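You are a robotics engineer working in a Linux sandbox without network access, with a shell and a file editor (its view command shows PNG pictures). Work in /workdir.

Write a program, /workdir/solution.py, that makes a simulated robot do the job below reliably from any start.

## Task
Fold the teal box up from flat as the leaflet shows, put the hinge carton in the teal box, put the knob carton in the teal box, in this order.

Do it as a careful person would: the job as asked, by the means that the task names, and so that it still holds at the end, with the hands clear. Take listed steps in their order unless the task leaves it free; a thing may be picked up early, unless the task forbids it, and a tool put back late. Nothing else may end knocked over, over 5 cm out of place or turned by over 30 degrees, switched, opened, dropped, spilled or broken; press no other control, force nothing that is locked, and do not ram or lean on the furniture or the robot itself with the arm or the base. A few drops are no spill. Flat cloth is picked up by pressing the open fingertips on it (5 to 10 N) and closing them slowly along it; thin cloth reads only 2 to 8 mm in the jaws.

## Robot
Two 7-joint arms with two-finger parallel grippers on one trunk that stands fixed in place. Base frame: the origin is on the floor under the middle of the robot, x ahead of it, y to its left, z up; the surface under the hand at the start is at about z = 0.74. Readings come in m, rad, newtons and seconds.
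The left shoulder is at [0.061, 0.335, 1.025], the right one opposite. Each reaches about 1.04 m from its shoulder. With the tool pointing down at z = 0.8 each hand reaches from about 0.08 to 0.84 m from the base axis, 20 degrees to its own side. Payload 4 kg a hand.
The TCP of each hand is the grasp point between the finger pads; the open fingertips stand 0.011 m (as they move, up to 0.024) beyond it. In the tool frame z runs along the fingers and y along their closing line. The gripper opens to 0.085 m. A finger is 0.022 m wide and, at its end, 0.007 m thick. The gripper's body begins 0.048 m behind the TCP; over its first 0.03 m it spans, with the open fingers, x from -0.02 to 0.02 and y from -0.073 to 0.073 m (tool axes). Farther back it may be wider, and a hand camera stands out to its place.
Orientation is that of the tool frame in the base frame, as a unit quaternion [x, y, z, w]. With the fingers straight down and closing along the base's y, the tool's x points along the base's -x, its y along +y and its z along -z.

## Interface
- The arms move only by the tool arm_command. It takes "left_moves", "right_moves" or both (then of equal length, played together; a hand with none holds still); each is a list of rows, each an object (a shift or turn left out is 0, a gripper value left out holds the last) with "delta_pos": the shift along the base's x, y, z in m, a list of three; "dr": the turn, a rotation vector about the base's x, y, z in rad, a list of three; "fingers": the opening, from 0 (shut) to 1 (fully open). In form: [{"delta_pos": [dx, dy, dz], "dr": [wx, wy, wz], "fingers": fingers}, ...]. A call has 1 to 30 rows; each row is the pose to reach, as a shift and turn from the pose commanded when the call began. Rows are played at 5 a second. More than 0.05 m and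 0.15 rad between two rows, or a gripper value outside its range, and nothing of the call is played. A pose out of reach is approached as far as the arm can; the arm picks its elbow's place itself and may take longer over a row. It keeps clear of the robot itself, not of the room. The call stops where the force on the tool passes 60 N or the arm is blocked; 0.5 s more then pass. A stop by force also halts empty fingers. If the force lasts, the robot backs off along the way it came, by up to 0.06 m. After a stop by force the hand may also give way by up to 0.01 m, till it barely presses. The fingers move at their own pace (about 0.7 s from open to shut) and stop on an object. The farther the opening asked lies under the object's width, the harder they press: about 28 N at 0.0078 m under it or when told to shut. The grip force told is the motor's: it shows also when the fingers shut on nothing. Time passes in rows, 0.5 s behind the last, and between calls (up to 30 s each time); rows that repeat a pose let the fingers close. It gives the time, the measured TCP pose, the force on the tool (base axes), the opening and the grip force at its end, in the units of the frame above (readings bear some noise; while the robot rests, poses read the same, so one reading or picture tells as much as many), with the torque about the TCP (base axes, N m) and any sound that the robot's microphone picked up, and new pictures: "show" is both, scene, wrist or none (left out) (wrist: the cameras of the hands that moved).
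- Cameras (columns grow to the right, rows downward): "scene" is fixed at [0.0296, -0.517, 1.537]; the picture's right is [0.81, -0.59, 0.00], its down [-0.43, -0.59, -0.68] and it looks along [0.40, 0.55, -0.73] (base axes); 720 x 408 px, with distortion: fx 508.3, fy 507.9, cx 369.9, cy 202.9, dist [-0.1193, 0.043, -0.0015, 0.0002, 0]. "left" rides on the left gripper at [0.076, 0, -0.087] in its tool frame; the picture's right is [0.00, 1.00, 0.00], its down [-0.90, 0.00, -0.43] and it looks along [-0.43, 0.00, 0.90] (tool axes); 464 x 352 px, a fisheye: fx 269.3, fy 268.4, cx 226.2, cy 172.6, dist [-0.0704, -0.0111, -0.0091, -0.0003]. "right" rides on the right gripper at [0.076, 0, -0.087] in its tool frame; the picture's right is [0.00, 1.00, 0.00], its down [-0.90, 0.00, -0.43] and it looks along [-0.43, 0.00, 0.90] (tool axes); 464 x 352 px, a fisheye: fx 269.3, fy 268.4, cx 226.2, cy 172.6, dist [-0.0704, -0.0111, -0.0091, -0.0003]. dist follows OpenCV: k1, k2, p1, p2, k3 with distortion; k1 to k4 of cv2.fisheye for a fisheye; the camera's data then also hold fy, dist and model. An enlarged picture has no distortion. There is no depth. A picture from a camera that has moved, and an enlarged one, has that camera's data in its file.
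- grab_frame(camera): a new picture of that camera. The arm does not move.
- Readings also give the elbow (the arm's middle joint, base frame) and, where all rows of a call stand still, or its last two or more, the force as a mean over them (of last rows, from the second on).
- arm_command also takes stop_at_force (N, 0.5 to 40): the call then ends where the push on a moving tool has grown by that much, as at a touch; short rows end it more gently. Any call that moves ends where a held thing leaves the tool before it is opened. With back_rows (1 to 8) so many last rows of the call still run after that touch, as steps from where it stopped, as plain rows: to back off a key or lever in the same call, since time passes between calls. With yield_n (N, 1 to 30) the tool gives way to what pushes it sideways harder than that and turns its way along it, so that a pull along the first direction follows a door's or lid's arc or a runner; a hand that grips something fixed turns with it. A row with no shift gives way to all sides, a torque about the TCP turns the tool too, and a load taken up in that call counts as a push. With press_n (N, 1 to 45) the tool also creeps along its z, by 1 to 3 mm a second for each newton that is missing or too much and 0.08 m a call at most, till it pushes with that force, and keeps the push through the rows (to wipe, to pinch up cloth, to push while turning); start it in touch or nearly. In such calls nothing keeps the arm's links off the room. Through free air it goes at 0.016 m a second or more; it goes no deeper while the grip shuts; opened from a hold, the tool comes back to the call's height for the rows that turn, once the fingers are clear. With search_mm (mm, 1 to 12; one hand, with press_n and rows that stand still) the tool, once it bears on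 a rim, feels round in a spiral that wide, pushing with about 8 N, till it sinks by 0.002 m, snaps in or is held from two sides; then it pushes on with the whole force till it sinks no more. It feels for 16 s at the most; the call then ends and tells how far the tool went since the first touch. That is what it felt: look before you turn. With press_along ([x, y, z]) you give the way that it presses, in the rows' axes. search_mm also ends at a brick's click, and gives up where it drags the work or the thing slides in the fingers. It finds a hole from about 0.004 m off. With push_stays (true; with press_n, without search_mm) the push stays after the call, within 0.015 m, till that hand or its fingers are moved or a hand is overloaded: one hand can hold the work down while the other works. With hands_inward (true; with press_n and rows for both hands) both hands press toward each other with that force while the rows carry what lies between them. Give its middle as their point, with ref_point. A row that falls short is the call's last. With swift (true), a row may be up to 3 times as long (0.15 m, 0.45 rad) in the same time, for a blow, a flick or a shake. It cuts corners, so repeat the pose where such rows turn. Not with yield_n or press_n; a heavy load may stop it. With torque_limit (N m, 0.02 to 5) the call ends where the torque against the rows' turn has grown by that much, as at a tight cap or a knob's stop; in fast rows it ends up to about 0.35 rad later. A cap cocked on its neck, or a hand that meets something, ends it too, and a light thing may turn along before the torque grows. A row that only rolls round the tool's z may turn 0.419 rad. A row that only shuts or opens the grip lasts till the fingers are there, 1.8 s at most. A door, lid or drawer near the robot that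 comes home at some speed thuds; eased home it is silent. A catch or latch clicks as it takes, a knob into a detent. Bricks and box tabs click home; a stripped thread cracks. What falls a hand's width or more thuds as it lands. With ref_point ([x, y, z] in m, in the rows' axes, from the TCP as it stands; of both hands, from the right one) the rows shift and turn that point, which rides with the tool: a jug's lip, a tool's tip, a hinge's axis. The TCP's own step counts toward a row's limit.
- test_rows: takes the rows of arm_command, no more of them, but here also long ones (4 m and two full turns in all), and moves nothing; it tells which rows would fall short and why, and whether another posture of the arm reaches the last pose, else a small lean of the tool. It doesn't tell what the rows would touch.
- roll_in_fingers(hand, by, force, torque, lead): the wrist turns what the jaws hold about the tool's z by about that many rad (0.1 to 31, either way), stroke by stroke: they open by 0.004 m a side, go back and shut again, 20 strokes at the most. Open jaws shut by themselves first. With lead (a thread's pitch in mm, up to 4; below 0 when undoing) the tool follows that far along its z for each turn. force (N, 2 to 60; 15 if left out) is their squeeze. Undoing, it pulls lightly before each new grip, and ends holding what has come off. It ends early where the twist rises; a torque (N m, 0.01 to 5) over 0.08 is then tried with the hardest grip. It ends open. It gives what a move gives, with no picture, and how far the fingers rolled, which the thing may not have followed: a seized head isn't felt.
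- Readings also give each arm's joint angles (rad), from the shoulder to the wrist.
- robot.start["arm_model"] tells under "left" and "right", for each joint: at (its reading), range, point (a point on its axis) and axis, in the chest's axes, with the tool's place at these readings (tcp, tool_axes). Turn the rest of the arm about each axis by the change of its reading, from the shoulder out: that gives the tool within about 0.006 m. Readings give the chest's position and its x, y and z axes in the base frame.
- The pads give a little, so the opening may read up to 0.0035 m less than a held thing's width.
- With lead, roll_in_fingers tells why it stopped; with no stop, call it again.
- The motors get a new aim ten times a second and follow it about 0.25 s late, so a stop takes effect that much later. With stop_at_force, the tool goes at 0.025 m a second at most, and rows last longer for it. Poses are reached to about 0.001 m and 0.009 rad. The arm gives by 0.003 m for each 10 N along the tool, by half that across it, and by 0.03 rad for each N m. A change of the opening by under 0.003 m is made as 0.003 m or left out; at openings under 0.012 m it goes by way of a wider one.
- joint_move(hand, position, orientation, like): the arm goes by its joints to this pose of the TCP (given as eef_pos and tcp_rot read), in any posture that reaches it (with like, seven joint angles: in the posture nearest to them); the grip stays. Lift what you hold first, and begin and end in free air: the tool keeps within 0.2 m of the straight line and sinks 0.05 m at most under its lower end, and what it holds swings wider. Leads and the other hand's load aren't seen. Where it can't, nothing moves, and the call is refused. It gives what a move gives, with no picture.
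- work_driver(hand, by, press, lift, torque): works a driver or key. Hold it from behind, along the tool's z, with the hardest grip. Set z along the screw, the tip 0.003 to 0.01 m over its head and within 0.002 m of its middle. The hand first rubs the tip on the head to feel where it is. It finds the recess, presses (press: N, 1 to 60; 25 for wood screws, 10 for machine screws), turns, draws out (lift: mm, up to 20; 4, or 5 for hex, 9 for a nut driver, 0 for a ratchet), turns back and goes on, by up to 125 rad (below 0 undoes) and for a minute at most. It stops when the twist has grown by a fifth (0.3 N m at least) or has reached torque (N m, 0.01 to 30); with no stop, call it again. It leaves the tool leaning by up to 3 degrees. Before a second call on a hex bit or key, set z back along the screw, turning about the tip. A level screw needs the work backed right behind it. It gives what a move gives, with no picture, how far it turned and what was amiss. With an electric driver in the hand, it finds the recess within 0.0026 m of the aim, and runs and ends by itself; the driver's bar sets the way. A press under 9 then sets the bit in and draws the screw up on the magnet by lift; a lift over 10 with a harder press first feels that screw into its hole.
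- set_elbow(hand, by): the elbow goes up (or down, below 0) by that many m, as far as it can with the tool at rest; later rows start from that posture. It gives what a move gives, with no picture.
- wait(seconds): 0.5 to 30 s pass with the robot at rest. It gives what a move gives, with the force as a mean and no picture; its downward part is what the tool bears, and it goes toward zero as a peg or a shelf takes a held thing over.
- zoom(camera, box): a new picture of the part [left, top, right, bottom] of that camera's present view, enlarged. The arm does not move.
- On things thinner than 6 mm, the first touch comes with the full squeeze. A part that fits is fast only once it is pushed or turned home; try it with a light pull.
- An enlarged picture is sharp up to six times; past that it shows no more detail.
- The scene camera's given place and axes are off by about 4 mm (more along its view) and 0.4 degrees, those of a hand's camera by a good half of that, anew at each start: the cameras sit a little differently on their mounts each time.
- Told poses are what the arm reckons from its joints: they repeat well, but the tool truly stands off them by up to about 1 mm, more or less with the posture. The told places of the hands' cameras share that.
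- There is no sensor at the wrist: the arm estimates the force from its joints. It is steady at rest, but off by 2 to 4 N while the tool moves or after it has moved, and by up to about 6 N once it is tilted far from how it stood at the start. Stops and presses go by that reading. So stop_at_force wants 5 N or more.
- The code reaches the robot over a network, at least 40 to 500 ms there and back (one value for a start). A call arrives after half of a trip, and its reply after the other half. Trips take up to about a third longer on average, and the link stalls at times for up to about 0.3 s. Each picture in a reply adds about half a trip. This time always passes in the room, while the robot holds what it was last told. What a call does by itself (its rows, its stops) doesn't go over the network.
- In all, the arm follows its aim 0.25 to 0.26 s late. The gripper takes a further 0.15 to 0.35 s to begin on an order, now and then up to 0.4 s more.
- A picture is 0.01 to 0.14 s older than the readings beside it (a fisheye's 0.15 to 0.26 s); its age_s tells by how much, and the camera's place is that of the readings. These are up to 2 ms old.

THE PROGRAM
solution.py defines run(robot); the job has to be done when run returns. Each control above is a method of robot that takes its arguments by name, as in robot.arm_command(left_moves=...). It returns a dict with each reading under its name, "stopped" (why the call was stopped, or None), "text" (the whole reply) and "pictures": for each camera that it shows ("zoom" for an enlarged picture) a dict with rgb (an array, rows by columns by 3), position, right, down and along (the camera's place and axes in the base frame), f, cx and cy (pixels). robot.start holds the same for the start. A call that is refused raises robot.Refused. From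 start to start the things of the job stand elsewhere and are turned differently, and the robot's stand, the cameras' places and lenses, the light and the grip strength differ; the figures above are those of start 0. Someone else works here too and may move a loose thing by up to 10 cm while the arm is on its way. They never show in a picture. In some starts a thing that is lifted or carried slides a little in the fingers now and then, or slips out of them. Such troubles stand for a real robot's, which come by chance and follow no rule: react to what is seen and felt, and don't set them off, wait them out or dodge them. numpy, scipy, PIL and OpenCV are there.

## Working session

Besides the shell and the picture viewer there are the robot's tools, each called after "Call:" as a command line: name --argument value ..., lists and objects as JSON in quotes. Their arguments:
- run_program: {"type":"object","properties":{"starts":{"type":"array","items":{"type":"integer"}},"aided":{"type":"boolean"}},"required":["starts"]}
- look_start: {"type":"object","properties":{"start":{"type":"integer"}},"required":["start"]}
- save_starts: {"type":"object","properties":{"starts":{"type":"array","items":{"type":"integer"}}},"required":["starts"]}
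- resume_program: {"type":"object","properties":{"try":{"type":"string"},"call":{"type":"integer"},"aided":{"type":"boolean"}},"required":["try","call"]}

Start 0 reads:
t: 0.0
left_eef_pos: [0.449, 0.0987, 1.0722]
left_tcp_rot: [-0.001, 1.0, 0.0, 0.0]
left_contact_force: [0.0, 0.0, -0.1]
left_ft_torque: [0.0, 0.02, 0.0]
left_opening: 0.0852
left_finger_force: 0.1
left_joint angles: [0.257, 0.375, -0.421, 1.344, 0.152, 1.454, 2.471]
left_elbow: [0.2079, 0.297, 1.417]
right_eef_pos: [0.4569, -0.294, 1.0387]
right_tcp_rot: [0.0, 1.0, 0.0, 0.0]
right_contact_force: [0.0, 0.0, 0.1]
right_ft_torque: [0.0, -0.01, 0.0]
right_opening: 0.0852
right_finger_force: 0.2
right_joint angles: [-0.773, 0.656, -1.506, 1.592, 0.656, 1.515, 2.384]
right_elbow: [0.232, -0.5138, 1.3621]
chest position: [-0.0, -0.0, 1.0249]
chest axes: [[1.0, 0.0004, 0.0], [-0.0004, 1.0, 0.0], [0.0, 0.0, 1.0]]
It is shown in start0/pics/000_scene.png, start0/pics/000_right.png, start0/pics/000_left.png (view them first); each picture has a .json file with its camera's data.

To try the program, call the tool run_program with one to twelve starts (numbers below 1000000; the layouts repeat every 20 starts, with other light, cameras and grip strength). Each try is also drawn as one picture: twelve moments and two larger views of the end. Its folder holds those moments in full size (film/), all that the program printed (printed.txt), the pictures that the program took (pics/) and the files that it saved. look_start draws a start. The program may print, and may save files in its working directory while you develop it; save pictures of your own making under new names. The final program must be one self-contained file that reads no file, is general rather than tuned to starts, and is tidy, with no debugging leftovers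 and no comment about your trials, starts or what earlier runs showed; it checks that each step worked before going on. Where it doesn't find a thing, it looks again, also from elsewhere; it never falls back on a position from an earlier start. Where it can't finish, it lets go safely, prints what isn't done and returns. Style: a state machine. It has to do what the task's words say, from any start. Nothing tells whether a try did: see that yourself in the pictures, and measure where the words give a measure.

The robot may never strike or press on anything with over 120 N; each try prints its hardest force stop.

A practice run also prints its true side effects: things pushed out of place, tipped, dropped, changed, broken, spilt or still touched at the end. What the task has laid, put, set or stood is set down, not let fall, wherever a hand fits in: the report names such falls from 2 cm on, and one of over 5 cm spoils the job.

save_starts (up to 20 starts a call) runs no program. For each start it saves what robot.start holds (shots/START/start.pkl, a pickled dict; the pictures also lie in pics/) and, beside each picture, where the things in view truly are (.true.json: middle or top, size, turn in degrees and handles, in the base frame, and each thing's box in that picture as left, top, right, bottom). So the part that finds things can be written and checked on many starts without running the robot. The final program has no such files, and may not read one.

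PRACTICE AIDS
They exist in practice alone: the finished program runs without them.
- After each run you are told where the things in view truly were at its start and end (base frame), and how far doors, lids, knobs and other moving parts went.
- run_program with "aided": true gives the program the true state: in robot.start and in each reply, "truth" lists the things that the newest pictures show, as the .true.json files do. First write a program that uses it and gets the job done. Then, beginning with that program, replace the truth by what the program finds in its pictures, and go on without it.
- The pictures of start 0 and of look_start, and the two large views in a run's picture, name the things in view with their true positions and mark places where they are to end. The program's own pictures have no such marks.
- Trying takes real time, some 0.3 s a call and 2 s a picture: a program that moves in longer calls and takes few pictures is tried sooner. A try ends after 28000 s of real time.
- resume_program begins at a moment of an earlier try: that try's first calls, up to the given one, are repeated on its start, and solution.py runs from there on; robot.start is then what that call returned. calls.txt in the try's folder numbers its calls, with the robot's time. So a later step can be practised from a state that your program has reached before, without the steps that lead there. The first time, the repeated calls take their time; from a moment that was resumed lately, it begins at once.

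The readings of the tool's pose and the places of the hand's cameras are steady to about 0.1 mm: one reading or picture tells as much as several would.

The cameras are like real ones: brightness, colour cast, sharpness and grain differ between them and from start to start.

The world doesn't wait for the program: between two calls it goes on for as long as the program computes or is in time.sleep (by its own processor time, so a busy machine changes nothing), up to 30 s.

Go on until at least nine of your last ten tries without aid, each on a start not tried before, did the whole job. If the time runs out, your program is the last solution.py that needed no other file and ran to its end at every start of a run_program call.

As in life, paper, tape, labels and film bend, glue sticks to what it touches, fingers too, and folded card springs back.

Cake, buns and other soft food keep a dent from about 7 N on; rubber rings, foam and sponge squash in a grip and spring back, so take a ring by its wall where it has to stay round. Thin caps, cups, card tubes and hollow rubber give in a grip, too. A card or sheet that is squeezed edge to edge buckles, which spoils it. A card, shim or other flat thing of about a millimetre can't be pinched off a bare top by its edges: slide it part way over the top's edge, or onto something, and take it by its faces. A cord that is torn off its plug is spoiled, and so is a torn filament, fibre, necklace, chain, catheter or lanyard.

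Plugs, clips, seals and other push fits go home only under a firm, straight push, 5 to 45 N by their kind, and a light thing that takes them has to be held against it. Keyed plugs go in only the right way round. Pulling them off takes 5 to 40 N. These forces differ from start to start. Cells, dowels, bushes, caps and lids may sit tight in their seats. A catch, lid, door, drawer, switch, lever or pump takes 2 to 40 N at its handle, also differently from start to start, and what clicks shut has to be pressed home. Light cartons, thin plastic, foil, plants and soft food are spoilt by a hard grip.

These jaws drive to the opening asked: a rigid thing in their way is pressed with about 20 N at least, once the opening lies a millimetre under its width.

```bash
cd /workdir; ls -laR . | head -50; cat start0/pics/*.json; nproc; free -g; python3 -c "import sys,cv2,scipy,numpy;print(sys.version,cv2.__version__,scipy.__version__,numpy.__version__)"
```

```text
.:
total 16
drwxr-xr-x  4 agent agent 4096 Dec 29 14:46 .
drwxr-xr-x 22 root  root  4096 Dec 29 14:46 ..
drwxr-xr-x  2 agent agent 4096 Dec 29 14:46 pics
drwxr-xr-x  3 agent agent 4096 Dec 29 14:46 start0

./pics:
total 8
drwxr-xr-x 2 agent agent 4096 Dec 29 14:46 .
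drwxr-xr-x 4 agent agent 4096 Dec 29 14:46 ..

./start0:
total 12
drwxr-xr-x 3 agent agent 4096 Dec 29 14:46 .
drwxr-xr-x 4 agent agent 4096 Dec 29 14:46 ..
drwxr-xr-x 2 agent agent 4096 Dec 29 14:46 pics

./start0/pics:
total 924
drwxr-xr-x 2 agent agent   4096 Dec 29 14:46 .
drwxr-xr-x 3 agent agent   4096 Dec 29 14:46 ..
-rw-r--r-- 1 agent agent    274 Jan  1  1970 000_left.json
-rw-r--r-- 1 agent agent 243000 Jan  1  1970 000_left.png
-rw-r--r-- 1 agent agent    276 Jan  1  1970 000_right.json
-rw-r--r-- 1 agent agent 251239 Jan  1  1970 000_right.png
-rw-r--r-- 1 agent agent    275 Jan  1  1970 000_scene.json
-rw-r--r-- 1 agent agent 425694 Jan  1  1970 000_scene.png
{"position": [0.3733, 0.0982, 1.1579], "right": [-0.0009, 1.0, -0.0008], "down": [0.9023, 0.0012, 0.431], "along": [0.431, -0.0004, -0.9024], "f": 269.3, "cx": 226.2, "cy": 172.6, "fy": 268.4, "dist": [-0.0704, -0.0111, -0.0091, -0.0003], "model": "fisheye", "age_s": 0.169}{"position": [0.3817, -0.2949, 1.1263], "right": [0.0002, 1.0, -0.0008], "down": [0.9024, 0.0002, 0.4311], "along": [0.4311, -0.0008, -0.9024], "f": 269.3, "cx": 226.2, "cy": 172.6, "fy": 268.4, "dist": [-0.0704, -0.0111, -0.0091, -0.0003], "model": "fisheye", "age_s": 0.227}{"position": [0.0296, -0.517, 1.537], "right": [0.8102, -0.5862, 0.0], "down": [-0.4289, -0.5928, -0.6816], "along": [0.3995, 0.5522, -0.7317], "f": 508.3, "cx": 369.9, "cy": 202.9, "fy": 507.9, "dist": [-0.1193, 0.043, -0.0015, 0.0002, 0], "model": "radial", "age_s": 0.033}2
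               total        used        free      shared  buff/cache   available
Mem:               3           0           3           0           0           3
Swap:              0           0           0
3.13.15 (main, Aug  5 2026, 12:25:43) [GCC 15.3.0] 4.12.0 1.16.1 2.3.5
```

View /workdir/start0/pics/000_scene.png

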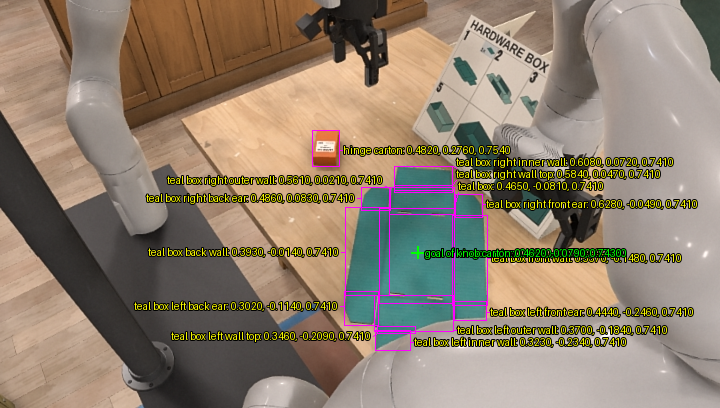

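View /workdir/start0/pics/000_left.png

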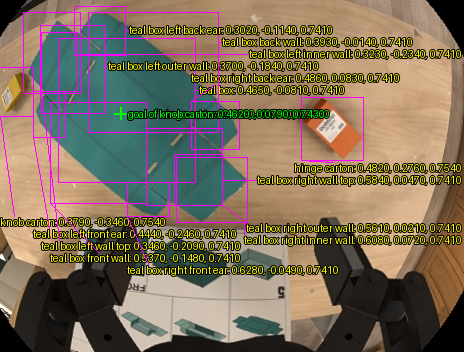

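View /workdir/start0/pics/000_right.png

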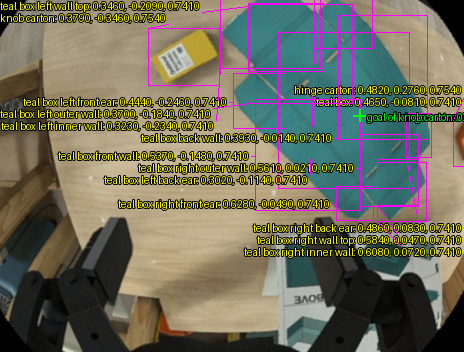

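Call:
save_starts --starts '[0,1,2,3,4,5,6,7,8,9,10,11,12,13,14,15,16,17,18,19]'

```text
shots/0: start.pkl, pics/000_scene.true.json, pics/000_right.true.json, pics/000_left.true.json
shots/1: start.pkl, pics/000_scene.true.json, pics/000_right.true.json, pics/000_left.true.json
shots/2: start.pkl, pics/000_scene.true.json, pics/000_right.true.json, pics/000_left.true.json
shots/3: start.pkl, pics/000_scene.true.json, pics/000_right.true.json, pics/000_left.true.json
shots/4: start.pkl, pics/000_scene.true.json, pics/000_right.true.json, pics/000_left.true.json
shots/5: start.pkl, pics/000_scene.true.json, pics/000_right.true.json, pics/000_left.true.json
shots/6: start.pkl, pics/000_scene.true.json, pics/000_right.true.json, pics/000_left.true.json
shots/7: start.pkl, pics/000_scene.true.json, pics/000_right.true.json, pics/000_left.true.json
shots/8: start.pkl, pics/000_scene.true.json, pics/000_right.true.json, pics/000_left.true.json
shots/9: start.pkl, pics/000_scene.true.json, pics/000_right.true.json, pics/000_left.true.json
shots/10: start.pkl, pics/000_scene.true.json, pics/000_right.true.json, pics/000_left.true.json
shots/11: start.pkl, pics/000_scene.true.json, pics/000_right.true.json, pics/000_left.true.json
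shots/12: start.pkl, pics/000_scene.true.json, pics/000_right.true.json, pics/000_left.true.json
shots/13: start.pkl, pics/000_scene.true.json, pics/000_right.true.json, pics/000_left.true.json
shots/14: start.pkl, pics/000_scene.true.json, pics/000_right.true.json, pics/000_left.true.json
shots/15: start.pkl, pics/000_scene.true.json, pics/000_right.true.json, pics/000_left.true.json
shots/16: start.pkl, pics/000_scene.true.json, pics/000_right.true.json, pics/000_left.true.json
shots/17: start.pkl, pics/000_scene.true.json, pics/000_right.true.json, pics/000_left.true.json
shots/18: start.pkl, pics/000_scene.true.json, pics/000_right.true.json, pics/000_left.true.json
shots/19: start.pkl, pics/000_scene.true.json, pics/000_right.true.json, pics/000_left.true.json
```

```bash
cd /workdir; ls shots/0 shots/0/pics; cat shots/0/pics/000_scene.true.json; python3 -c "
import pickle
d=pickle.load(open('shots/0/start.pkl','rb'))
for k,v in d.items():
    if k=='pictures':
        for c,p in v.items(): print(c,{a:(b if a!='rgb' else b.shape) for a,b in p.items()})
    else: print(k,':',v)
"
```

```text
shots/0:
pics
start.pkl

shots/0/pics:
000_left.json
000_left.png
000_left.true.json
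000_right.json
000_right.png
000_right.true.json
000_scene.json
000_scene.png
000_scene.true.json
{"time_s": 0.0, "things": [{"name": "teal box", "centre": [0.465, -0.081, 0.741], "size": [0.216, 0.133, 0.003], "yaw": 47.0, "tilt": 0, "foot_top_z": [0.74, 0.743], "box": [379, 208, 454, 303]}, {"name": "hinge carton", "centre": [0.482, 0.276, 0.754], "size": [0.052, 0.095, 0.028], "yaw": 142.0, "tilt": 0, "foot_top_z": [0.74, 0.768], "box": [312, 130, 339, 166]}, {"name": "teal box inside", "top": [0.462, -0.079, 0.743], "size": [0.172, 0.106], "yaw": 47.0}, {"name": "knob carton", "centre": [0.379, -0.346, 0.754], "size": [0.045, 0.08, 0.028], "yaw": -152.0, "tilt": 0, "foot_top_z": [0.74, 0.768]}, {"name": "teal box left front ear", "centre": [0.444, -0.246, 0.741], "handles": [[0.424, -0.261, 0.741]], "moves": "turns", "axis": [-0.73, 0.68, 0.0], "pivot": [0.466, -0.225, 0.741], "now": 0.0, "shut_open": [90.0, 0.0], "box": [454, 301, 486, 320]}, {"name": "teal box left wall top", "centre": [0.346, -0.209, 0.741], "moves": "turns", "axis": [-0.73, 0.68, 0.0], "pivot": [0.348, -0.207, 0.741], "now": 0.0, "shut_open": [90.0, 0.0], "box": [377, 326, 415, 333]}, {"name": "teal box left outer wall", "centre": [0.37, -0.184, 0.741], "moves": "turns", "axis": [-0.73, 0.68, 0.0], "pivot": [0.391, -0.16, 0.741], "now": 0.0, "shut_open": [90.0, 0.0], "box": [374, 295, 453, 331]}, {"name": "teal box left inner wall", "centre": [0.323, -0.234, 0.741], "handles": [[0.307, -0.251, 0.741]], "moves": "turns", "axis": [-0.73, 0.68, 0.0], "pivot": [0.344, -0.212, 0.741], "now": 0.0, "shut_open": [90.0, 0.0], "box": [375, 330, 410, 350]}, {"name": "teal box right back ear", "centre": [0.486, 0.083, 0.741], "handles": [[0.506, 0.099, 0.741]], "moves": "turns", "axis": [0.73, -0.68, 0.0], "pivot":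 [0.464, 0.063, 0.741], "now": 0.0, "shut_open": [90.0, 0.0], "box": [361, 187, 390, 210]}, {"name": "teal box front wall", "centre": [0.537, -0.148, 0.741], "moves": "turns", "axis": [-0.68, -0.73, 0.0], "pivot": [0.514, -0.127, 0.741], "now": 0.0, "shut_open": [90.0, 0.0], "box": [452, 215, 487, 305]}, {"name": "teal box back wall", "centre": [0.393, -0.014, 0.741], "moves": "turns", "axis": [0.68, 0.73, 0.0], "pivot": [0.416, -0.036, 0.741], "now": 0.0, "shut_open": [90.0, 0.0], "box": [345, 207, 389, 295]}, {"name": "teal box right outer wall", "centre": [0.561, 0.021, 0.741], "moves": "turns", "axis": [0.73, -0.68, 0.0], "pivot": [0.539, -0.002, 0.741], "now": 0.0, "shut_open": [90.0, 0.0], "box": [389, 187, 454, 214]}, {"name": "teal box right wall top", "centre": [0.584, 0.047, 0.741], "moves": "turns", "axis": [0.73, -0.68, 0.0], "pivot": [0.582, 0.044, 0.741], "now": 0.0, "shut_open": [90.0, 0.0], "box": [394, 185, 452, 192]}, {"name": "teal box right inner wall", "centre": [0.608, 0.072, 0.741], "handles": [[0.624, 0.089, 0.741]], "moves": "turns", "axis": [0.73, -0.68, 0.0], "pivot": [0.587, 0.049, 0.741], "now": 0.0, "shut_open": [90.0, 0.0], "box": [394, 166, 452, 190]}, {"name": "teal box left back ear", "centre": [0.302, -0.114, 0.741], "handles": [[0.289, -0.135, 0.741]], "moves": "turns", "axis": [-0.73, 0.68, 0.0], "pivot": [0.321, -0.091, 0.741], "now": 0.0, "shut_open": [90.0, 0.0], "box": [344, 291, 378, 325]}, {"name": "teal box right front ear", "centre": [0.628, -0.049, 0.741], "handles": [[0.642, -0.028, 0.741]], "moves": "turns", "axis": [0.73, -0.68, 0.0], "pivot": [0.609, -0.072, 0.741], "now": 0.0, "shut_open": [90.0, 0.0], "box": [455, 194, 482, 217]}]}stopped : None
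text : t: 0.0
left_eef_pos: [0.449, 0.0987, 1.0722]
left_tcp_rot: [-0.001, 1.0, 0.0, 0.0]
left_contact_force: [0.0, 0.0, -0.1]
left_ft_torque: [0.0, 0.02, 0.0]
left_opening: 0.0852
left_finger_force: 0.1
left_joint angles: [0.257, 0.375, -0.421, 1.344, 0.152, 1.454, 2.471]
left_elbow: [0.2079, 0.297, 1.417]
right_eef_pos: [0.4569, -0.294, 1.0387]
right_tcp_rot: [0.0, 1.0, 0.0, 0.0]
right_contact_force: [0.0, 0.0, 0.1]
right_ft_torque: [0.0, -0.01, 0.0]
right_opening: 0.0852
right_finger_force: 0.2
right_joint angles: [-0.773, 0.656, -1.506, 1.592, 0.656, 1.515, 2.384]
right_elbow: [0.232, -0.5138, 1.3621]
chest position: [-0.0, -0.0, 1.0249]
chest axes: [[1.0, 0.0004, 0.0], [-0.0004, 1.0, 0.0], [0.0, 0.0, 1.0]]
t : 0.0
left_eef_pos : [0.449, 0.0987, 1.0722]
left_tcp_rot : [-0.001, 1.0, 0.0, 0.0]
left_contact_force : [0.0, 0.0, -0.1]
left_ft_torque : [0.0, 0.02, 0.0]
left_opening : 0.0852
left_finger_force : 0.1
left_joint angles : [0.257, 0.375, -0.421, 1.344, 0.152, 1.454, 2.471]
left_elbow : [0.2079, 0.297, 1.417]
right_eef_pos : [0.4569, -0.294, 1.0387]
right_tcp_rot : [0.0, 1.0, 0.0, 0.0]
right_contact_force : [0.0, 0.0, 0.1]
right_ft_torque : [0.0, -0.01, 0.0]
right_opening : 0.0852
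right_finger_force : 0.2
right_joint angles : [-0.773, 0.656, -1.506, 1.592, 0.656, 1.515, 2.384]
right_elbow : [0.232, -0.5138, 1.3621]
chest position : [-0.0, -0.0, 1.0249]
chest axes : [[1.0, 0.0004, 0.0], [-0.0004, 1.0, 0.0], [0.0, 0.0, 1.0]]
scene {'position': array([ 0.0296, -0.517 ,  1.537 ]), 'right': array([ 0.8102, -0.5862,  0.    ]), 'down': array([-0.4289, -0.5928, -0.6816]), 'along': array([ 0.3995,  0.5522, -0.7317]), 'f': 508.3, 'cx': 369.9, 'cy': 202.9, 'fy': 507.9, 'dist': array([-0.1193,  0.043 , -0.0015,  0.0002,  0.    ]), 'model': 'radial', 'age_s': 0.033, 'rgb': (408, 720, 3)}
right {'position': array([ 0.3817, -0.2949,  1.1263]), 'right': array([ 2.e-04,  1.e+00, -8.e-04]), 'down': array([9.024e-01, 2.000e-04, 4.311e-01]), 'along': array([ 4.311e-01, -8.000e-04, -9.024e-01]), 'f': 269.3, 'cx': 226.2, 'cy': 172.6, 'fy': 268.4, 'dist': array([-0.0704, -0.0111, -0.0091, -0.0003]), 'model': 'fisheye', 'age_s': 0.227, 'rgb': (352, 464, 3)}
left {'position': array([0.3733, 0.0982, 1.1579]), 'right': array([-9.e-04,  1.e+00, -8.e-04]), 'down': array([0.9023, 0.0012, 0.431 ]), 'along': array([ 4.310e-01, -4.000e-04, -9.024e-01]), 'f': 269.3, 'cx': 226.2, 'cy': 172.6, 'fy': 268.4, 'dist': array([-0.0704, -0.0111, -0.0091, -0.0003]), 'model': 'fisheye', 'age_s': 0.169, 'rgb': (352, 464, 3)}
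arm_model : {'left': {'at': [0.25674, 0.37507, -0.41975, 1.34425, 0.15132, 1.45351, 2.47191], 'range': [[-3.05433, 3.05433], [-2.19911, 2.19911], [-3.05433, 3.05433], [0.03491, 2.53073], [-3.05433, 3.05433], [-2.04204, 2.04204], [-3.05433, 3.05433]], 'point': [[0.06, 0.33, -0.1284], [0.0614, 0.3352, 0.0], [0.1375, 0.3218, 0.1958], [0.2082, 0.2972, 0.3925], [0.3669, 0.1639, 0.369], [0.4494, 0.0986, 0.3567], [0.4493, 0.0985, 0.1892]], 'axis': [[0.0, 0.0, -1.0], [0.254, 0.9672, 0.0], [0.3543, -0.093, 0.9305], [0.5987, 0.7869, -0.1493], [0.7796, -0.6153, -0.1169], [0.6196, 0.7849, 0.0005], [0.0003, 0.0004, -1.0]], 'slides': [False, False, False, False, False, False, False], 'tcp': [0.4494, 0.0986, 0.0472], 'tool_axes': [[-1.0, -0.0013, -0.0003], [-0.0013, 1.0, 0.0004], [0.0003, 0.0004, -1.0]]}, 'right': {'at': [-0.77353, 0.65624, -1.50535, 1.59104, 0.65572, 1.51442, 2.38429], 'range': [[-3.05433, 3.05433], [-2.19911, 2.19911], [-3.05433, 3.05433], [0.03491, 2.53073], [-3.05433, 3.05433], [-2.04204, 2.04204], [-3.05433, 3.05433]], 'point': [[0.06, -0.33, -0.1284], [0.0562, -0.3338, 0.0], [0.1436, -0.4281, 0.1667], [0.2322, -0.514, 0.3372], [0.38, -0.3671, 0.3295], [0.4567, -0.2943, 0.3235], [0.4567, -0.2941, 0.1561]], 'axis': [[0.0, 0.0, 1.0], [0.6986, 0.7155, 0.0], [-0.4366, 0.4263, -0.7923], [-0.5199, 0.5991, 0.6089], [-0.7252, -0.6862, 0.0559], [-0.6873, 0.7264, 0.0001], [-0.0003, -0.0004, 1.0]], 'slides': [False, False, False, False, False, False, False], 'tcp': [0.4567, -0.2941, 0.014], 'tool_axes': [[-1.0, -0.0004, -0.0003], [-0.0004, 1.0, 0.0004], [0.0003, 0.0004, -1.0]]}}
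```

```bash
cd /workdir; mkdir -p my; python3 -c "
import pickle,numpy as np,cv2
ims=[]
for s in range(20):
    d=pickle.load(open(f'shots/{s}/start.pkl','rb'))
    im=d['pictures']['scene']['rgb'][:,:,::-1].copy()
    print(s,im.shape,d['pictures']['scene']['position'],d['left_eef_pos'],d['right_eef_pos'])
    cv2.putText(im,str(s),(10,30),0,1,(0,0,255),2)
    ims.append(cv2.resize(im,(720,408)))
for k in range(0,20,6):
    g=ims[k:k+6]
    while len(g)<6: g.append(np.zeros_like(g[0]))
    cv2.imwrite(f'my/sc{k}.png',np.vstack([np.hstack(g[i:i+2]) for i in (0,2,4)]))
"
```

```text
0 (408, 720, 3) [ 0.0296 -0.517   1.537 ] [0.449, 0.0987, 1.0722] [0.4569, -0.294, 1.0387]
1 (408, 720, 3) [0.151  0.9752 1.6112] [0.4249, 0.175, 1.0785] [0.4151, -0.1952, 1.0824]
2 (408, 720, 3) [-0.2288 -0.3286  1.4707] [0.4624, 0.2858, 1.0356] [0.5348, -0.0939, 1.0052]
3 (408, 720, 3) [0.3273 0.7321 1.3456] [0.5174, 0.166, 1.028] [0.5062, -0.1967, 1.0305]
4 (408, 720, 3) [0.1955 0.769  1.3565] [0.5094, 0.1897, 1.0383] [0.5175, -0.1661, 1.0112]
5 (408, 720, 3) [0.1992 0.6397 1.4525] [0.4877, 0.239, 0.9909] [0.4916, -0.2316, 1.0184]
6 (408, 720, 3) [ 0.1662 -0.811   1.4917] [0.5121, 0.2943, 0.9739] [0.4458, -0.6047, 1.0706]
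7 (408, 720, 3) [0.4911 0.6971 1.4406] [0.4469, 0.1092, 1.0498] [0.5635, -0.2749, 0.9762]
8 (408, 720, 3) [-0.3455  0.9077  1.9948] [0.5282, 0.1283, 0.9938] [0.5257, -0.3317, 0.9745]
9 (408, 720, 3) [-0.1203 -1.2442  2.0427] [0.3752, 0.0273, 1.0522] [0.5418, -0.3776, 0.9776]
10 (408, 720, 3) [0.1767 0.6106 1.5831] [0.5054, 0.3711, 1.0471] [0.4417, -0.1273, 1.0665]
11 (408, 720, 3) [ 0.0374 -0.9288  1.6657] [0.4303, 0.1617, 1.0692] [0.4993, -0.2134, 1.0165]
12 (408, 720, 3) [ 0.3738 -0.6226  1.5648] [0.4469, 0.3098, 1.0392] [0.4365, -0.145, 1.0679]
13 (408, 720, 3) [ 0.171  -0.7487  1.3358] [0.4865, 0.2412, 1.0652] [0.4241, -0.1787, 1.0753]
14 (408, 720, 3) [0.1917 0.6586 1.4958] [0.4953, 0.3603, 1.0304] [0.519, -0.1617, 0.975]
15 (408, 720, 3) [-0.1598 -0.3281  1.5658] [0.509, 0.3665, 1.0012] [0.4518, -0.0835, 1.0343]
16 (408, 720, 3) [ 0.1822 -0.8627  1.6586] [0.5164, 0.3552, 0.9769] [0.4343, -0.1497, 1.0592]
17 (408, 720, 3) [-0.2107  1.36    1.7647] [0.4931, 0.3562, 1.0225] [0.4422, -0.1268, 1.0751]
18 (408, 720, 3) [-1.5000e-03 -9.6520e-01  1.5282e+00] [0.4381, 0.1388, 1.083] [0.5685, -0.3374, 0.9898]
19 (408, 720, 3) [-0.1382  0.9885  1.5534] [0.5069, 0.3693, 1.0263] [0.4515, -0.0899, 1.0385]
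```

View /workdir/my/sc0.png

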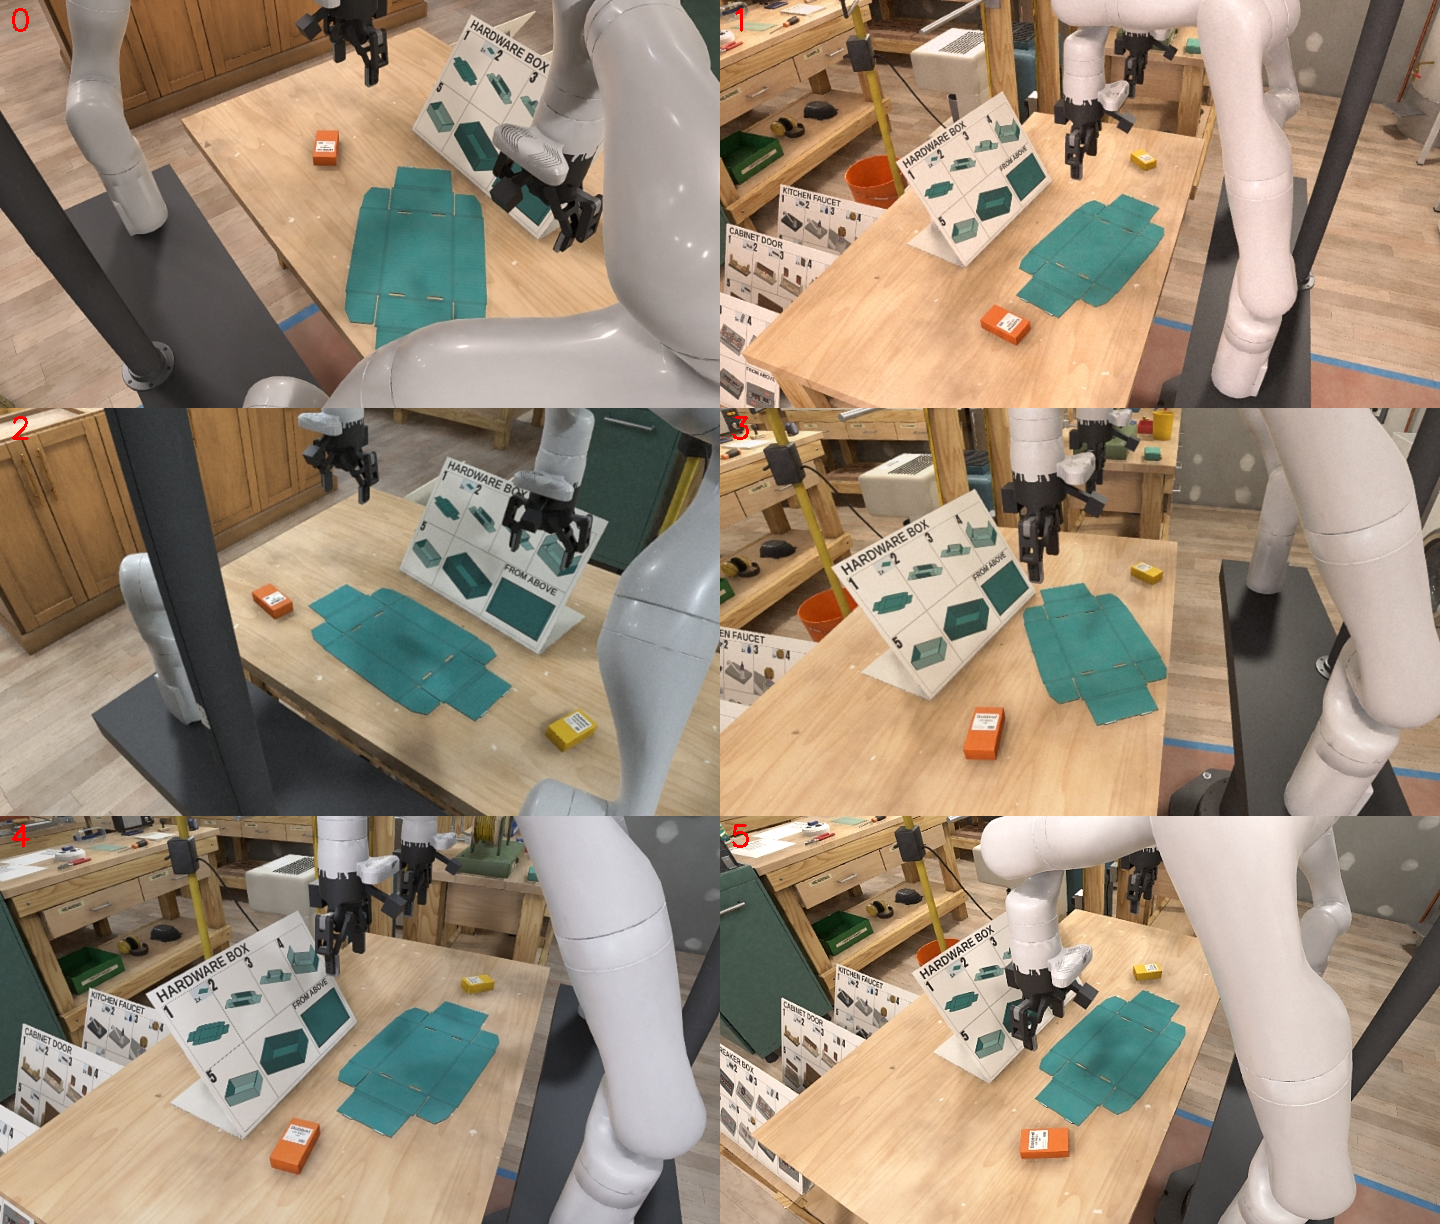

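View /workdir/my/sc6.png

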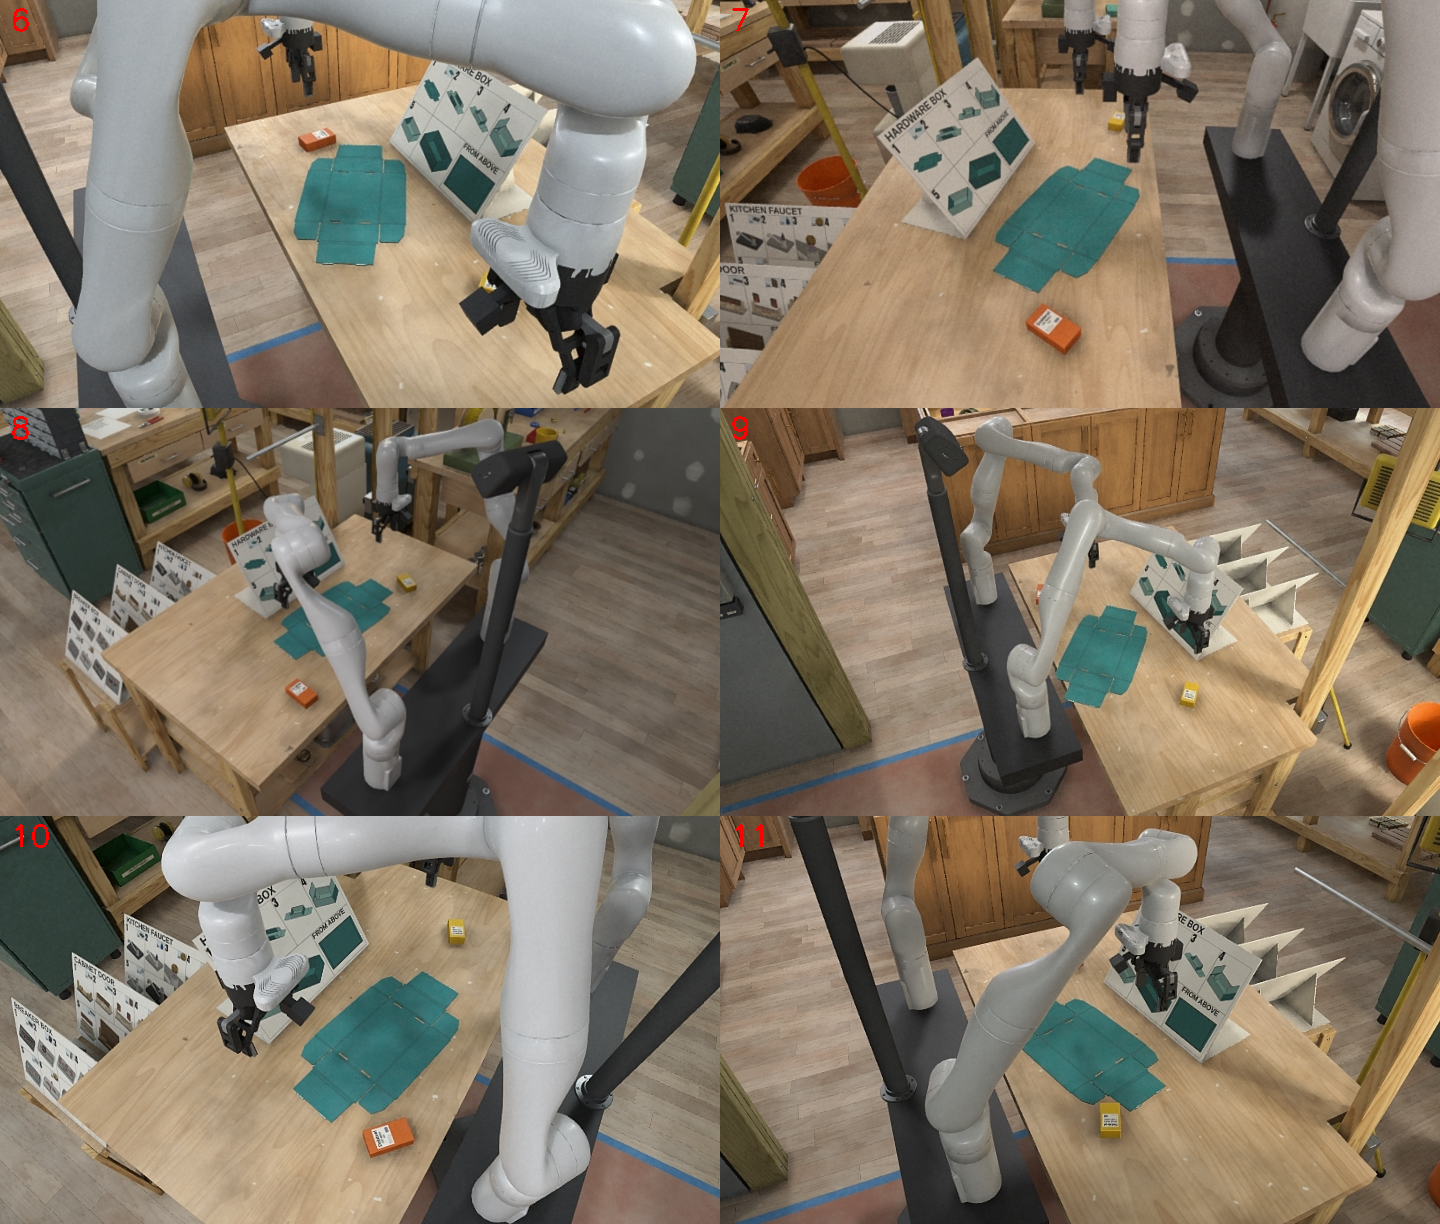

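View /workdir/my/sc12.png

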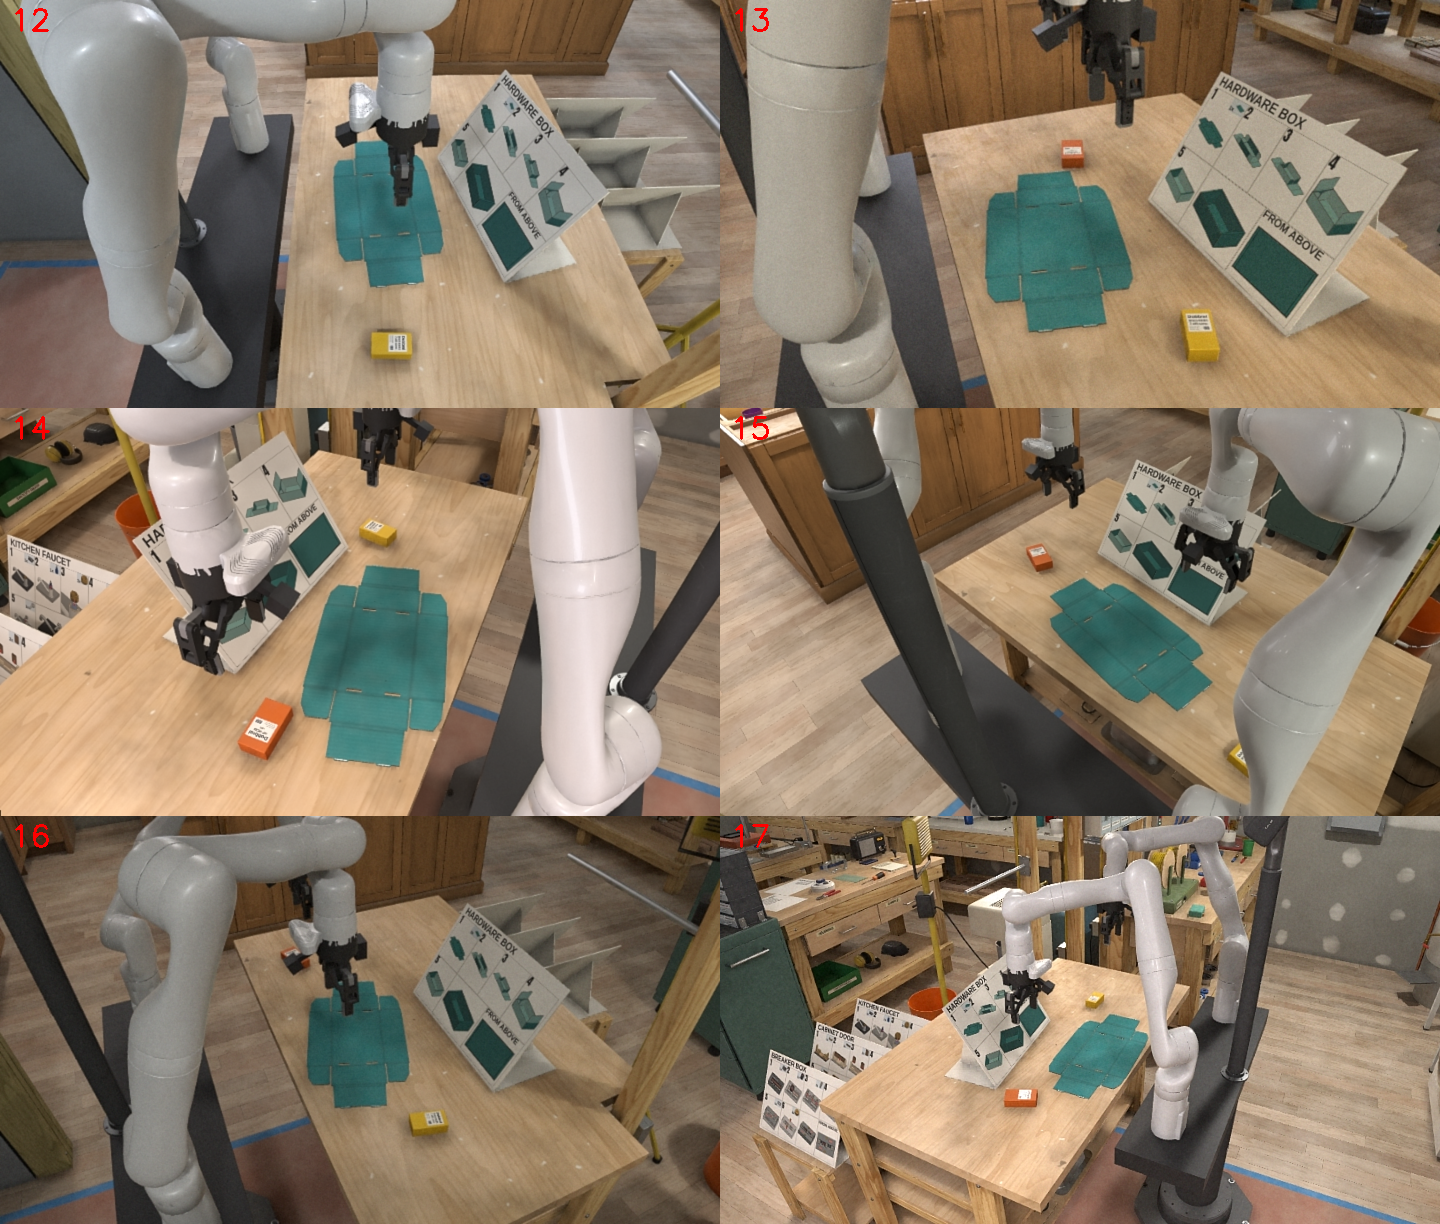

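```bash
cd /workdir; cat > my/tr.py <<'E'
import json,glob,numpy as np
def truth(s):
    T={}
    for f in glob.glob(f'/workdir/shots/{s}/pics/*.true.json'):
        for t in json.load(open(f))['things']: T[t['name']]=t
    return T
if __name__=='__main__':
  for s in range(20):
    T=truth(s)
    print('==',s)
    for n,t in T.items():
        if 'moves' not in t: print('  ',n,t.get('centre',t.get('top')),t['size'],t['yaw'])
    b=T['teal box'];c=np.array(b['centre']);a=np.radians(b['yaw'])
    R=np.array([[np.cos(a),np.sin(a),0],[-np.sin(a),np.cos(a),0],[0,0,1]])
    if s<3:
      for n,t in sorted(T.items()):
        if 'moves' in t: print('      ',n,(R@(t['centre']-c)).round(4),(R@(t['pivot']-c)).round(4),[(R@(h-c)).round(4) for h in t.get('handles',[])])
E
python3 my/tr.py
```

```text
== 0
   teal box [0.465, -0.081, 0.741] [0.216, 0.133, 0.003] 47.0
   hinge carton [0.482, 0.276, 0.754] [0.052, 0.095, 0.028] 142.0
   teal box inside [0.462, -0.079, 0.743] [0.172, 0.106] 47.0
   knob carton [0.379, -0.346, 0.754] [0.045, 0.08, 0.028] -152.0
       teal box back wall [-0.0001  0.0984  0.    ] [-0.0005  0.0665  0.    ] []
       teal box front wall [ 0.0001 -0.0984  0.    ] [-0.0002 -0.0672  0.    ] []
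       teal box left back ear [-0.1353  0.0967  0.    ] [-0.1055  0.0985  0.    ] [array([-0.1595,  0.0919,  0.    ])]
       teal box left front ear [-0.135  -0.0972  0.    ] [-0.1046 -0.0989  0.    ] [array([-0.1596, -0.0928,  0.    ])]
       teal box left inner wall [-0.2087 -0.0005  0.    ] [-0.1783 -0.0008  0.    ] [array([-0.2321, -0.0004,  0.    ])]
       teal box left outer wall [-0.1401 -0.0008  0.    ] [-0.1082  0.0002  0.    ] []
       teal box left wall top [-0.1748 -0.0003  0.    ] [-0.1719 -0.0004  0.    ] []
       teal box right back ear [0.1343 0.0965 0.    ] [0.1046 0.0989 0.    ] [array([0.1596, 0.0928, 0.    ])]
       teal box right front ear [ 0.1346 -0.0974  0.    ] [ 0.1048 -0.0992  0.    ] [array([ 0.1595, -0.0933,  0.    ])]
       teal box right inner wall [ 2.094e-01 -2.000e-04  0.000e+00] [ 0.1783 -0.0006  0.    ] [array([ 0.2328, -0.0003,  0.    ])]
       teal box right outer wall [ 0.1401 -0.0006  0.    ] [ 0.1082 -0.0002  0.    ] []
       teal box right wall top [0.1748 0.0003 0.    ] [ 0.1712 -0.0003  0.    ] []
== 1
   teal box [0.441, 0.046, 0.741] [0.216, 0.133, 0.003] -105.0
   hinge carton [0.543, 0.356, 0.754] [0.052, 0.095, 0.028] 78.0
   teal box inside [0.445, 0.045, 0.743] [0.172, 0.106] -105.0
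   knob carton [0.417, -0.383, 0.754] [0.045, 0.08, 0.028] 52.0
       teal box back wall [0.0005 0.0985 0.    ] [0.0008 0.0665 0.    ] []
       teal box front wall [-0.0005 -0.0985  0.    ] [-0.0008 -0.0665  0.    ] []
       teal box left back ear [-0.1338  0.0977  0.    ] [-0.1043  0.0994  0.    ] [array([-0.1588,  0.0941,  0.    ])]
       teal box left front ear [-0.1357 -0.0964  0.    ] [-0.1053 -0.0976  0.    ] [array([-0.1598, -0.0915,  0.    ])]
       teal box left inner wall [-0.2094  0.0008  0.    ] [-0.1783  0.0009  0.    ] [array([-0.2324,  0.0019,  0.    ])]
       teal box left outer wall [-0.14    0.0008  0.    ] [-0.108   0.0011  0.    ] []
       teal box left wall top [-0.1751  0.0007  0.    ] [-0.171   0.0008  0.    ] []
       teal box right back ear [0.1357 0.0964 0.    ] [0.1051 0.0986 0.    ] [array([0.1598, 0.0915, 0.    ])]
       teal box right front ear [ 0.1338 -0.0977  0.    ] [ 0.1043 -0.0994  0.    ] [array([ 0.1588, -0.0941,  0.    ])]
       teal box right inner wall [ 0.2094 -0.0008  0.    ] [ 0.1783 -0.0009  0.    ] [array([ 0.2322, -0.0009,  0.    ])]
       teal box right outer wall [ 0.14   -0.0008  0.    ] [ 0.108  -0.0011  0.    ] []
       teal box right wall top [ 0.1751 -0.0007  0.    ] [ 0.171  -0.0008  0.    ] []
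== 2
   teal box [0.441, 0.123, 0.741] [0.216, 0.133, 0.003] 83.0
   hinge carton [0.36, 0.434, 0.754] [0.052, 0.095, 0.028] 170.0
   teal box inside [0.437, 0.123, 0.743] [0.172, 0.106] 83.0
   knob carton [0.429, -0.259, 0.754] [0.045, 0.08, 0.028] -113.0
   leaflet [0.717, 0.064, 0.873] [0.42, 0.193, 0.265] -100.0
       teal box front wall [ 0.     -0.0987  0.    ] [ 0.0001 -0.0665  0.    ] []
       teal box left back ear [-0.1347  0.0963  0.    ] [-0.1048  0.099   0.    ] [array([-0.1594,  0.0923,  0.    ])]
       teal box left front ear [-0.1352 -0.0972  0.    ] [-0.1047 -0.0995  0.    ] [array([-0.1598, -0.0932,  0.    ])]
       teal box left inner wall [-0.2095 -0.0005  0.    ] [-0.1782 -0.0007  0.    ] [array([-0.2327, -0.0004,  0.    ])]
       teal box left outer wall [-1.4e-01 -1.0e-04  0.0e+00] [-0.1088 -0.0003  0.    ] []
       teal box left wall top [-0.1753 -0.0004  0.    ] [-1.713e-01  1.000e-04  0.000e+00] []
       teal box right back ear [0.1342 0.0971 0.    ] [0.1048 0.0985 0.    ] [array([0.1588, 0.0931, 0.    ])]
       teal box right front ear [ 0.1349 -0.0973  0.    ] [ 0.1048 -0.099   0.    ] [array([ 0.1596, -0.0933,  0.    ])]
       teal box right inner wall [0.2085 0.0004 0.    ] [ 0.1784 -0.0003  0.    ] [array([2.317e-01, 2.000e-04, 0.000e+00])]
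       teal box right outer wall [1.4e-01 1.0e-04 0.0e+00] [1.078e-01 1.000e-04 0.000e+00] []
       teal box right wall top [0.1743 0.0002 0.    ] [ 1.713e-01 -1.000e-04  0.000e+00] []
== 3
   teal box [0.482, -0.005, 0.741] [0.216, 0.133, 0.003] 119.0
   hinge carton [0.605, 0.299, 0.754] [0.052, 0.095, 0.028] -170.0
   teal box inside [0.479, -0.007, 0.743] [0.172, 0.106] 119.0
   knob carton [0.38, -0.31, 0.754] [0.045, 0.08, 0.028] -123.0
== 4
   teal box [0.414, 0.021, 0.741] [0.216, 0.133, 0.003] -99.0
   hinge carton [0.528, 0.362, 0.754] [0.052, 0.095, 0.028] -172.0
   teal box inside [0.418, 0.021, 0.743] [0.172, 0.106] -99.0
   knob carton [0.379, -0.332, 0.754] [0.045, 0.08, 0.028] -47.0
   leaflet [0.712, 0.171, 0.873] [0.42, 0.193, 0.265] -93.0
== 5
   teal box [0.443, 0.008, 0.741] [0.216, 0.133, 0.003] -99.0
   hinge carton [0.459, 0.326, 0.754] [0.052, 0.095, 0.028] -61.0
   teal box inside [0.447, 0.008, 0.743] [0.172, 0.106] -99.0
   knob carton [0.48, -0.314, 0.754] [0.045, 0.08, 0.028] 126.0
== 6
   teal box [0.562, 0.113, 0.741] [0.216, 0.133, 0.003] -119.0
   hinge carton [0.572, 0.388, 0.754] [0.052, 0.095, 0.028] -83.0
   teal box inside [0.565, 0.111, 0.743] [0.172, 0.106] -119.0
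   knob carton [0.686, -0.31, 0.754] [0.045, 0.08, 0.028] 40.0
   leaflet [0.856, 0.092, 0.873] [0.42, 0.193, 0.265] -90.0
== 7
   teal box [0.575, -0.023, 0.741] [0.216, 0.133, 0.003] 64.0
   hinge carton [0.582, 0.307, 0.754] [0.052, 0.095, 0.028] -123.0
   teal box inside [0.572, -0.021, 0.743] [0.172, 0.106] 64.0
   knob carton [0.457, -0.455, 0.754] [0.045, 0.08, 0.028] 162.0
   leaflet [0.859, -0.151, 0.873] [0.42, 0.193, 0.265] -104.0
== 8
   teal box [0.563, -0.08, 0.741] [0.216, 0.133, 0.003] 83.0
   hinge carton [0.414, 0.262, 0.754] [0.052, 0.095, 0.028] -96.0
   teal box inside [0.559, -0.08, 0.743] [0.172, 0.106] 83.0
   knob carton [0.457, -0.374, 0.754] [0.045, 0.08, 0.028] 63.0
== 9
   teal box [0.376, -0.121, 0.741] [0.216, 0.133, 0.003] -130.0
   hinge carton [0.273, 0.245, 0.754] [0.052, 0.095, 0.028] 158.0
   teal box inside [0.379, -0.123, 0.743] [0.172, 0.106] -130.0
   knob carton [0.554, -0.412, 0.754] [0.045, 0.08, 0.028] 138.0
   leaflet [0.722, -0.061, 0.873] [0.42, 0.193, 0.265] -82.0
== 10
   teal box [0.437, 0.115, 0.741] [0.216, 0.133, 0.003] -101.0
   hinge carton [0.3, 0.331, 0.754] [0.052, 0.095, 0.028] -41.0
   teal box inside [0.441, 0.114, 0.743] [0.172, 0.106] -101.0
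   knob carton [0.433, -0.317, 0.754] [0.045, 0.08, 0.028] 27.0
== 11
   teal box [0.419, -0.039, 0.741] [0.216, 0.133, 0.003] 107.0
   hinge carton [0.515, 0.31, 0.754] [0.052, 0.095, 0.028] 113.0
   teal box inside [0.415, -0.04, 0.743] [0.172, 0.106] 107.0
   knob carton [0.374, -0.297, 0.754] [0.045, 0.08, 0.028] 156.0
   leaflet [0.721, 0.005, 0.873] [0.42, 0.193, 0.265] -79.0
== 12
   teal box [0.435, 0.08, 0.741] [0.216, 0.133, 0.003] 93.0
   hinge carton [0.55, 0.381, 0.754] [0.052, 0.095, 0.028] 56.0
   teal box inside [0.431, 0.08, 0.743] [0.172, 0.106] 93.0
   knob carton [0.424, -0.304, 0.754] [0.045, 0.08, 0.028] -94.0
== 13
   teal box [0.391, 0.001, 0.741] [0.216, 0.133, 0.003] 77.0
   hinge carton [0.53, 0.279, 0.754] [0.052, 0.095, 0.028] 161.0
   teal box inside [0.387, 0.002, 0.743] [0.172, 0.106] 77.0
   knob carton [0.512, -0.33, 0.754] [0.045, 0.08, 0.028] -22.0
   leaflet [0.723, -0.162, 0.873] [0.42, 0.193, 0.265] -87.0
== 14
   teal box [0.415, 0.087, 0.741] [0.216, 0.133, 0.003] 106.0
   hinge carton [0.52, 0.332, 0.754] [0.052, 0.095, 0.028] 2.0
   teal box inside [0.411, 0.086, 0.743] [0.172, 0.106] 106.0
   knob carton [0.555, -0.235, 0.754] [0.045, 0.08, 0.028] -100.0
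   leaflet [0.716, 0.034, 0.873] [0.42, 0.193, 0.265] -95.0
== 15
   teal box [0.444, 0.089, 0.741] [0.216, 0.133, 0.003] -99.0
   hinge carton [0.509, 0.471, 0.754] [0.052, 0.095, 0.028] -24.0
   teal box inside [0.448, 0.089, 0.743] [0.172, 0.106] -99.0
   knob carton [0.337, -0.321, 0.754] [0.045, 0.08, 0.028] -7.0
   leaflet [0.73, 0.145, 0.873] [0.42, 0.193, 0.265] -95.0
== 16
   teal box [0.549, 0.048, 0.741] [0.216, 0.133, 0.003] 69.0
   hinge carton [0.505, 0.445, 0.754] [0.052, 0.095, 0.028] 14.0
   teal box inside [0.546, 0.05, 0.743] [0.172, 0.106] 69.0
   knob carton [0.58, -0.289, 0.754] [0.045, 0.08, 0.028] -105.0
== 17
   teal box [0.388, 0.079, 0.741] [0.216, 0.133, 0.003] -87.0
   hinge carton [0.492, 0.415, 0.754] [0.052, 0.095, 0.028] 117.0
   teal box inside [0.392, 0.079, 0.743] [0.172, 0.106] -87.0
   knob carton [0.549, -0.208, 0.754] [0.045, 0.08, 0.028] 1.0
   leaflet [0.711, 0.206, 0.873] [0.42, 0.193, 0.265] -83.0
== 18
   teal box [0.507, -0.044, 0.741] [0.216, 0.133, 0.003] 67.0
   hinge carton [0.52, 0.335, 0.754] [0.052, 0.095, 0.028] -150.0
   teal box inside [0.503, -0.042, 0.743] [0.172, 0.106] 67.0
   knob carton [0.419, -0.312, 0.754] [0.045, 0.08, 0.028] 82.0
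   leaflet [0.788, -0.075, 0.873] [0.42, 0.193, 0.265] -89.0
== 19
   teal box [0.546, 0.067, 0.741] [0.216, 0.133, 0.003] -100.0
   hinge carton [0.487, 0.424, 0.754] [0.052, 0.095, 0.028] 12.0
   teal box inside [0.55, 0.067, 0.743] [0.172, 0.106] -100.0
   knob carton [0.689, -0.127, 0.754] [0.045, 0.08, 0.028] -131.0
```

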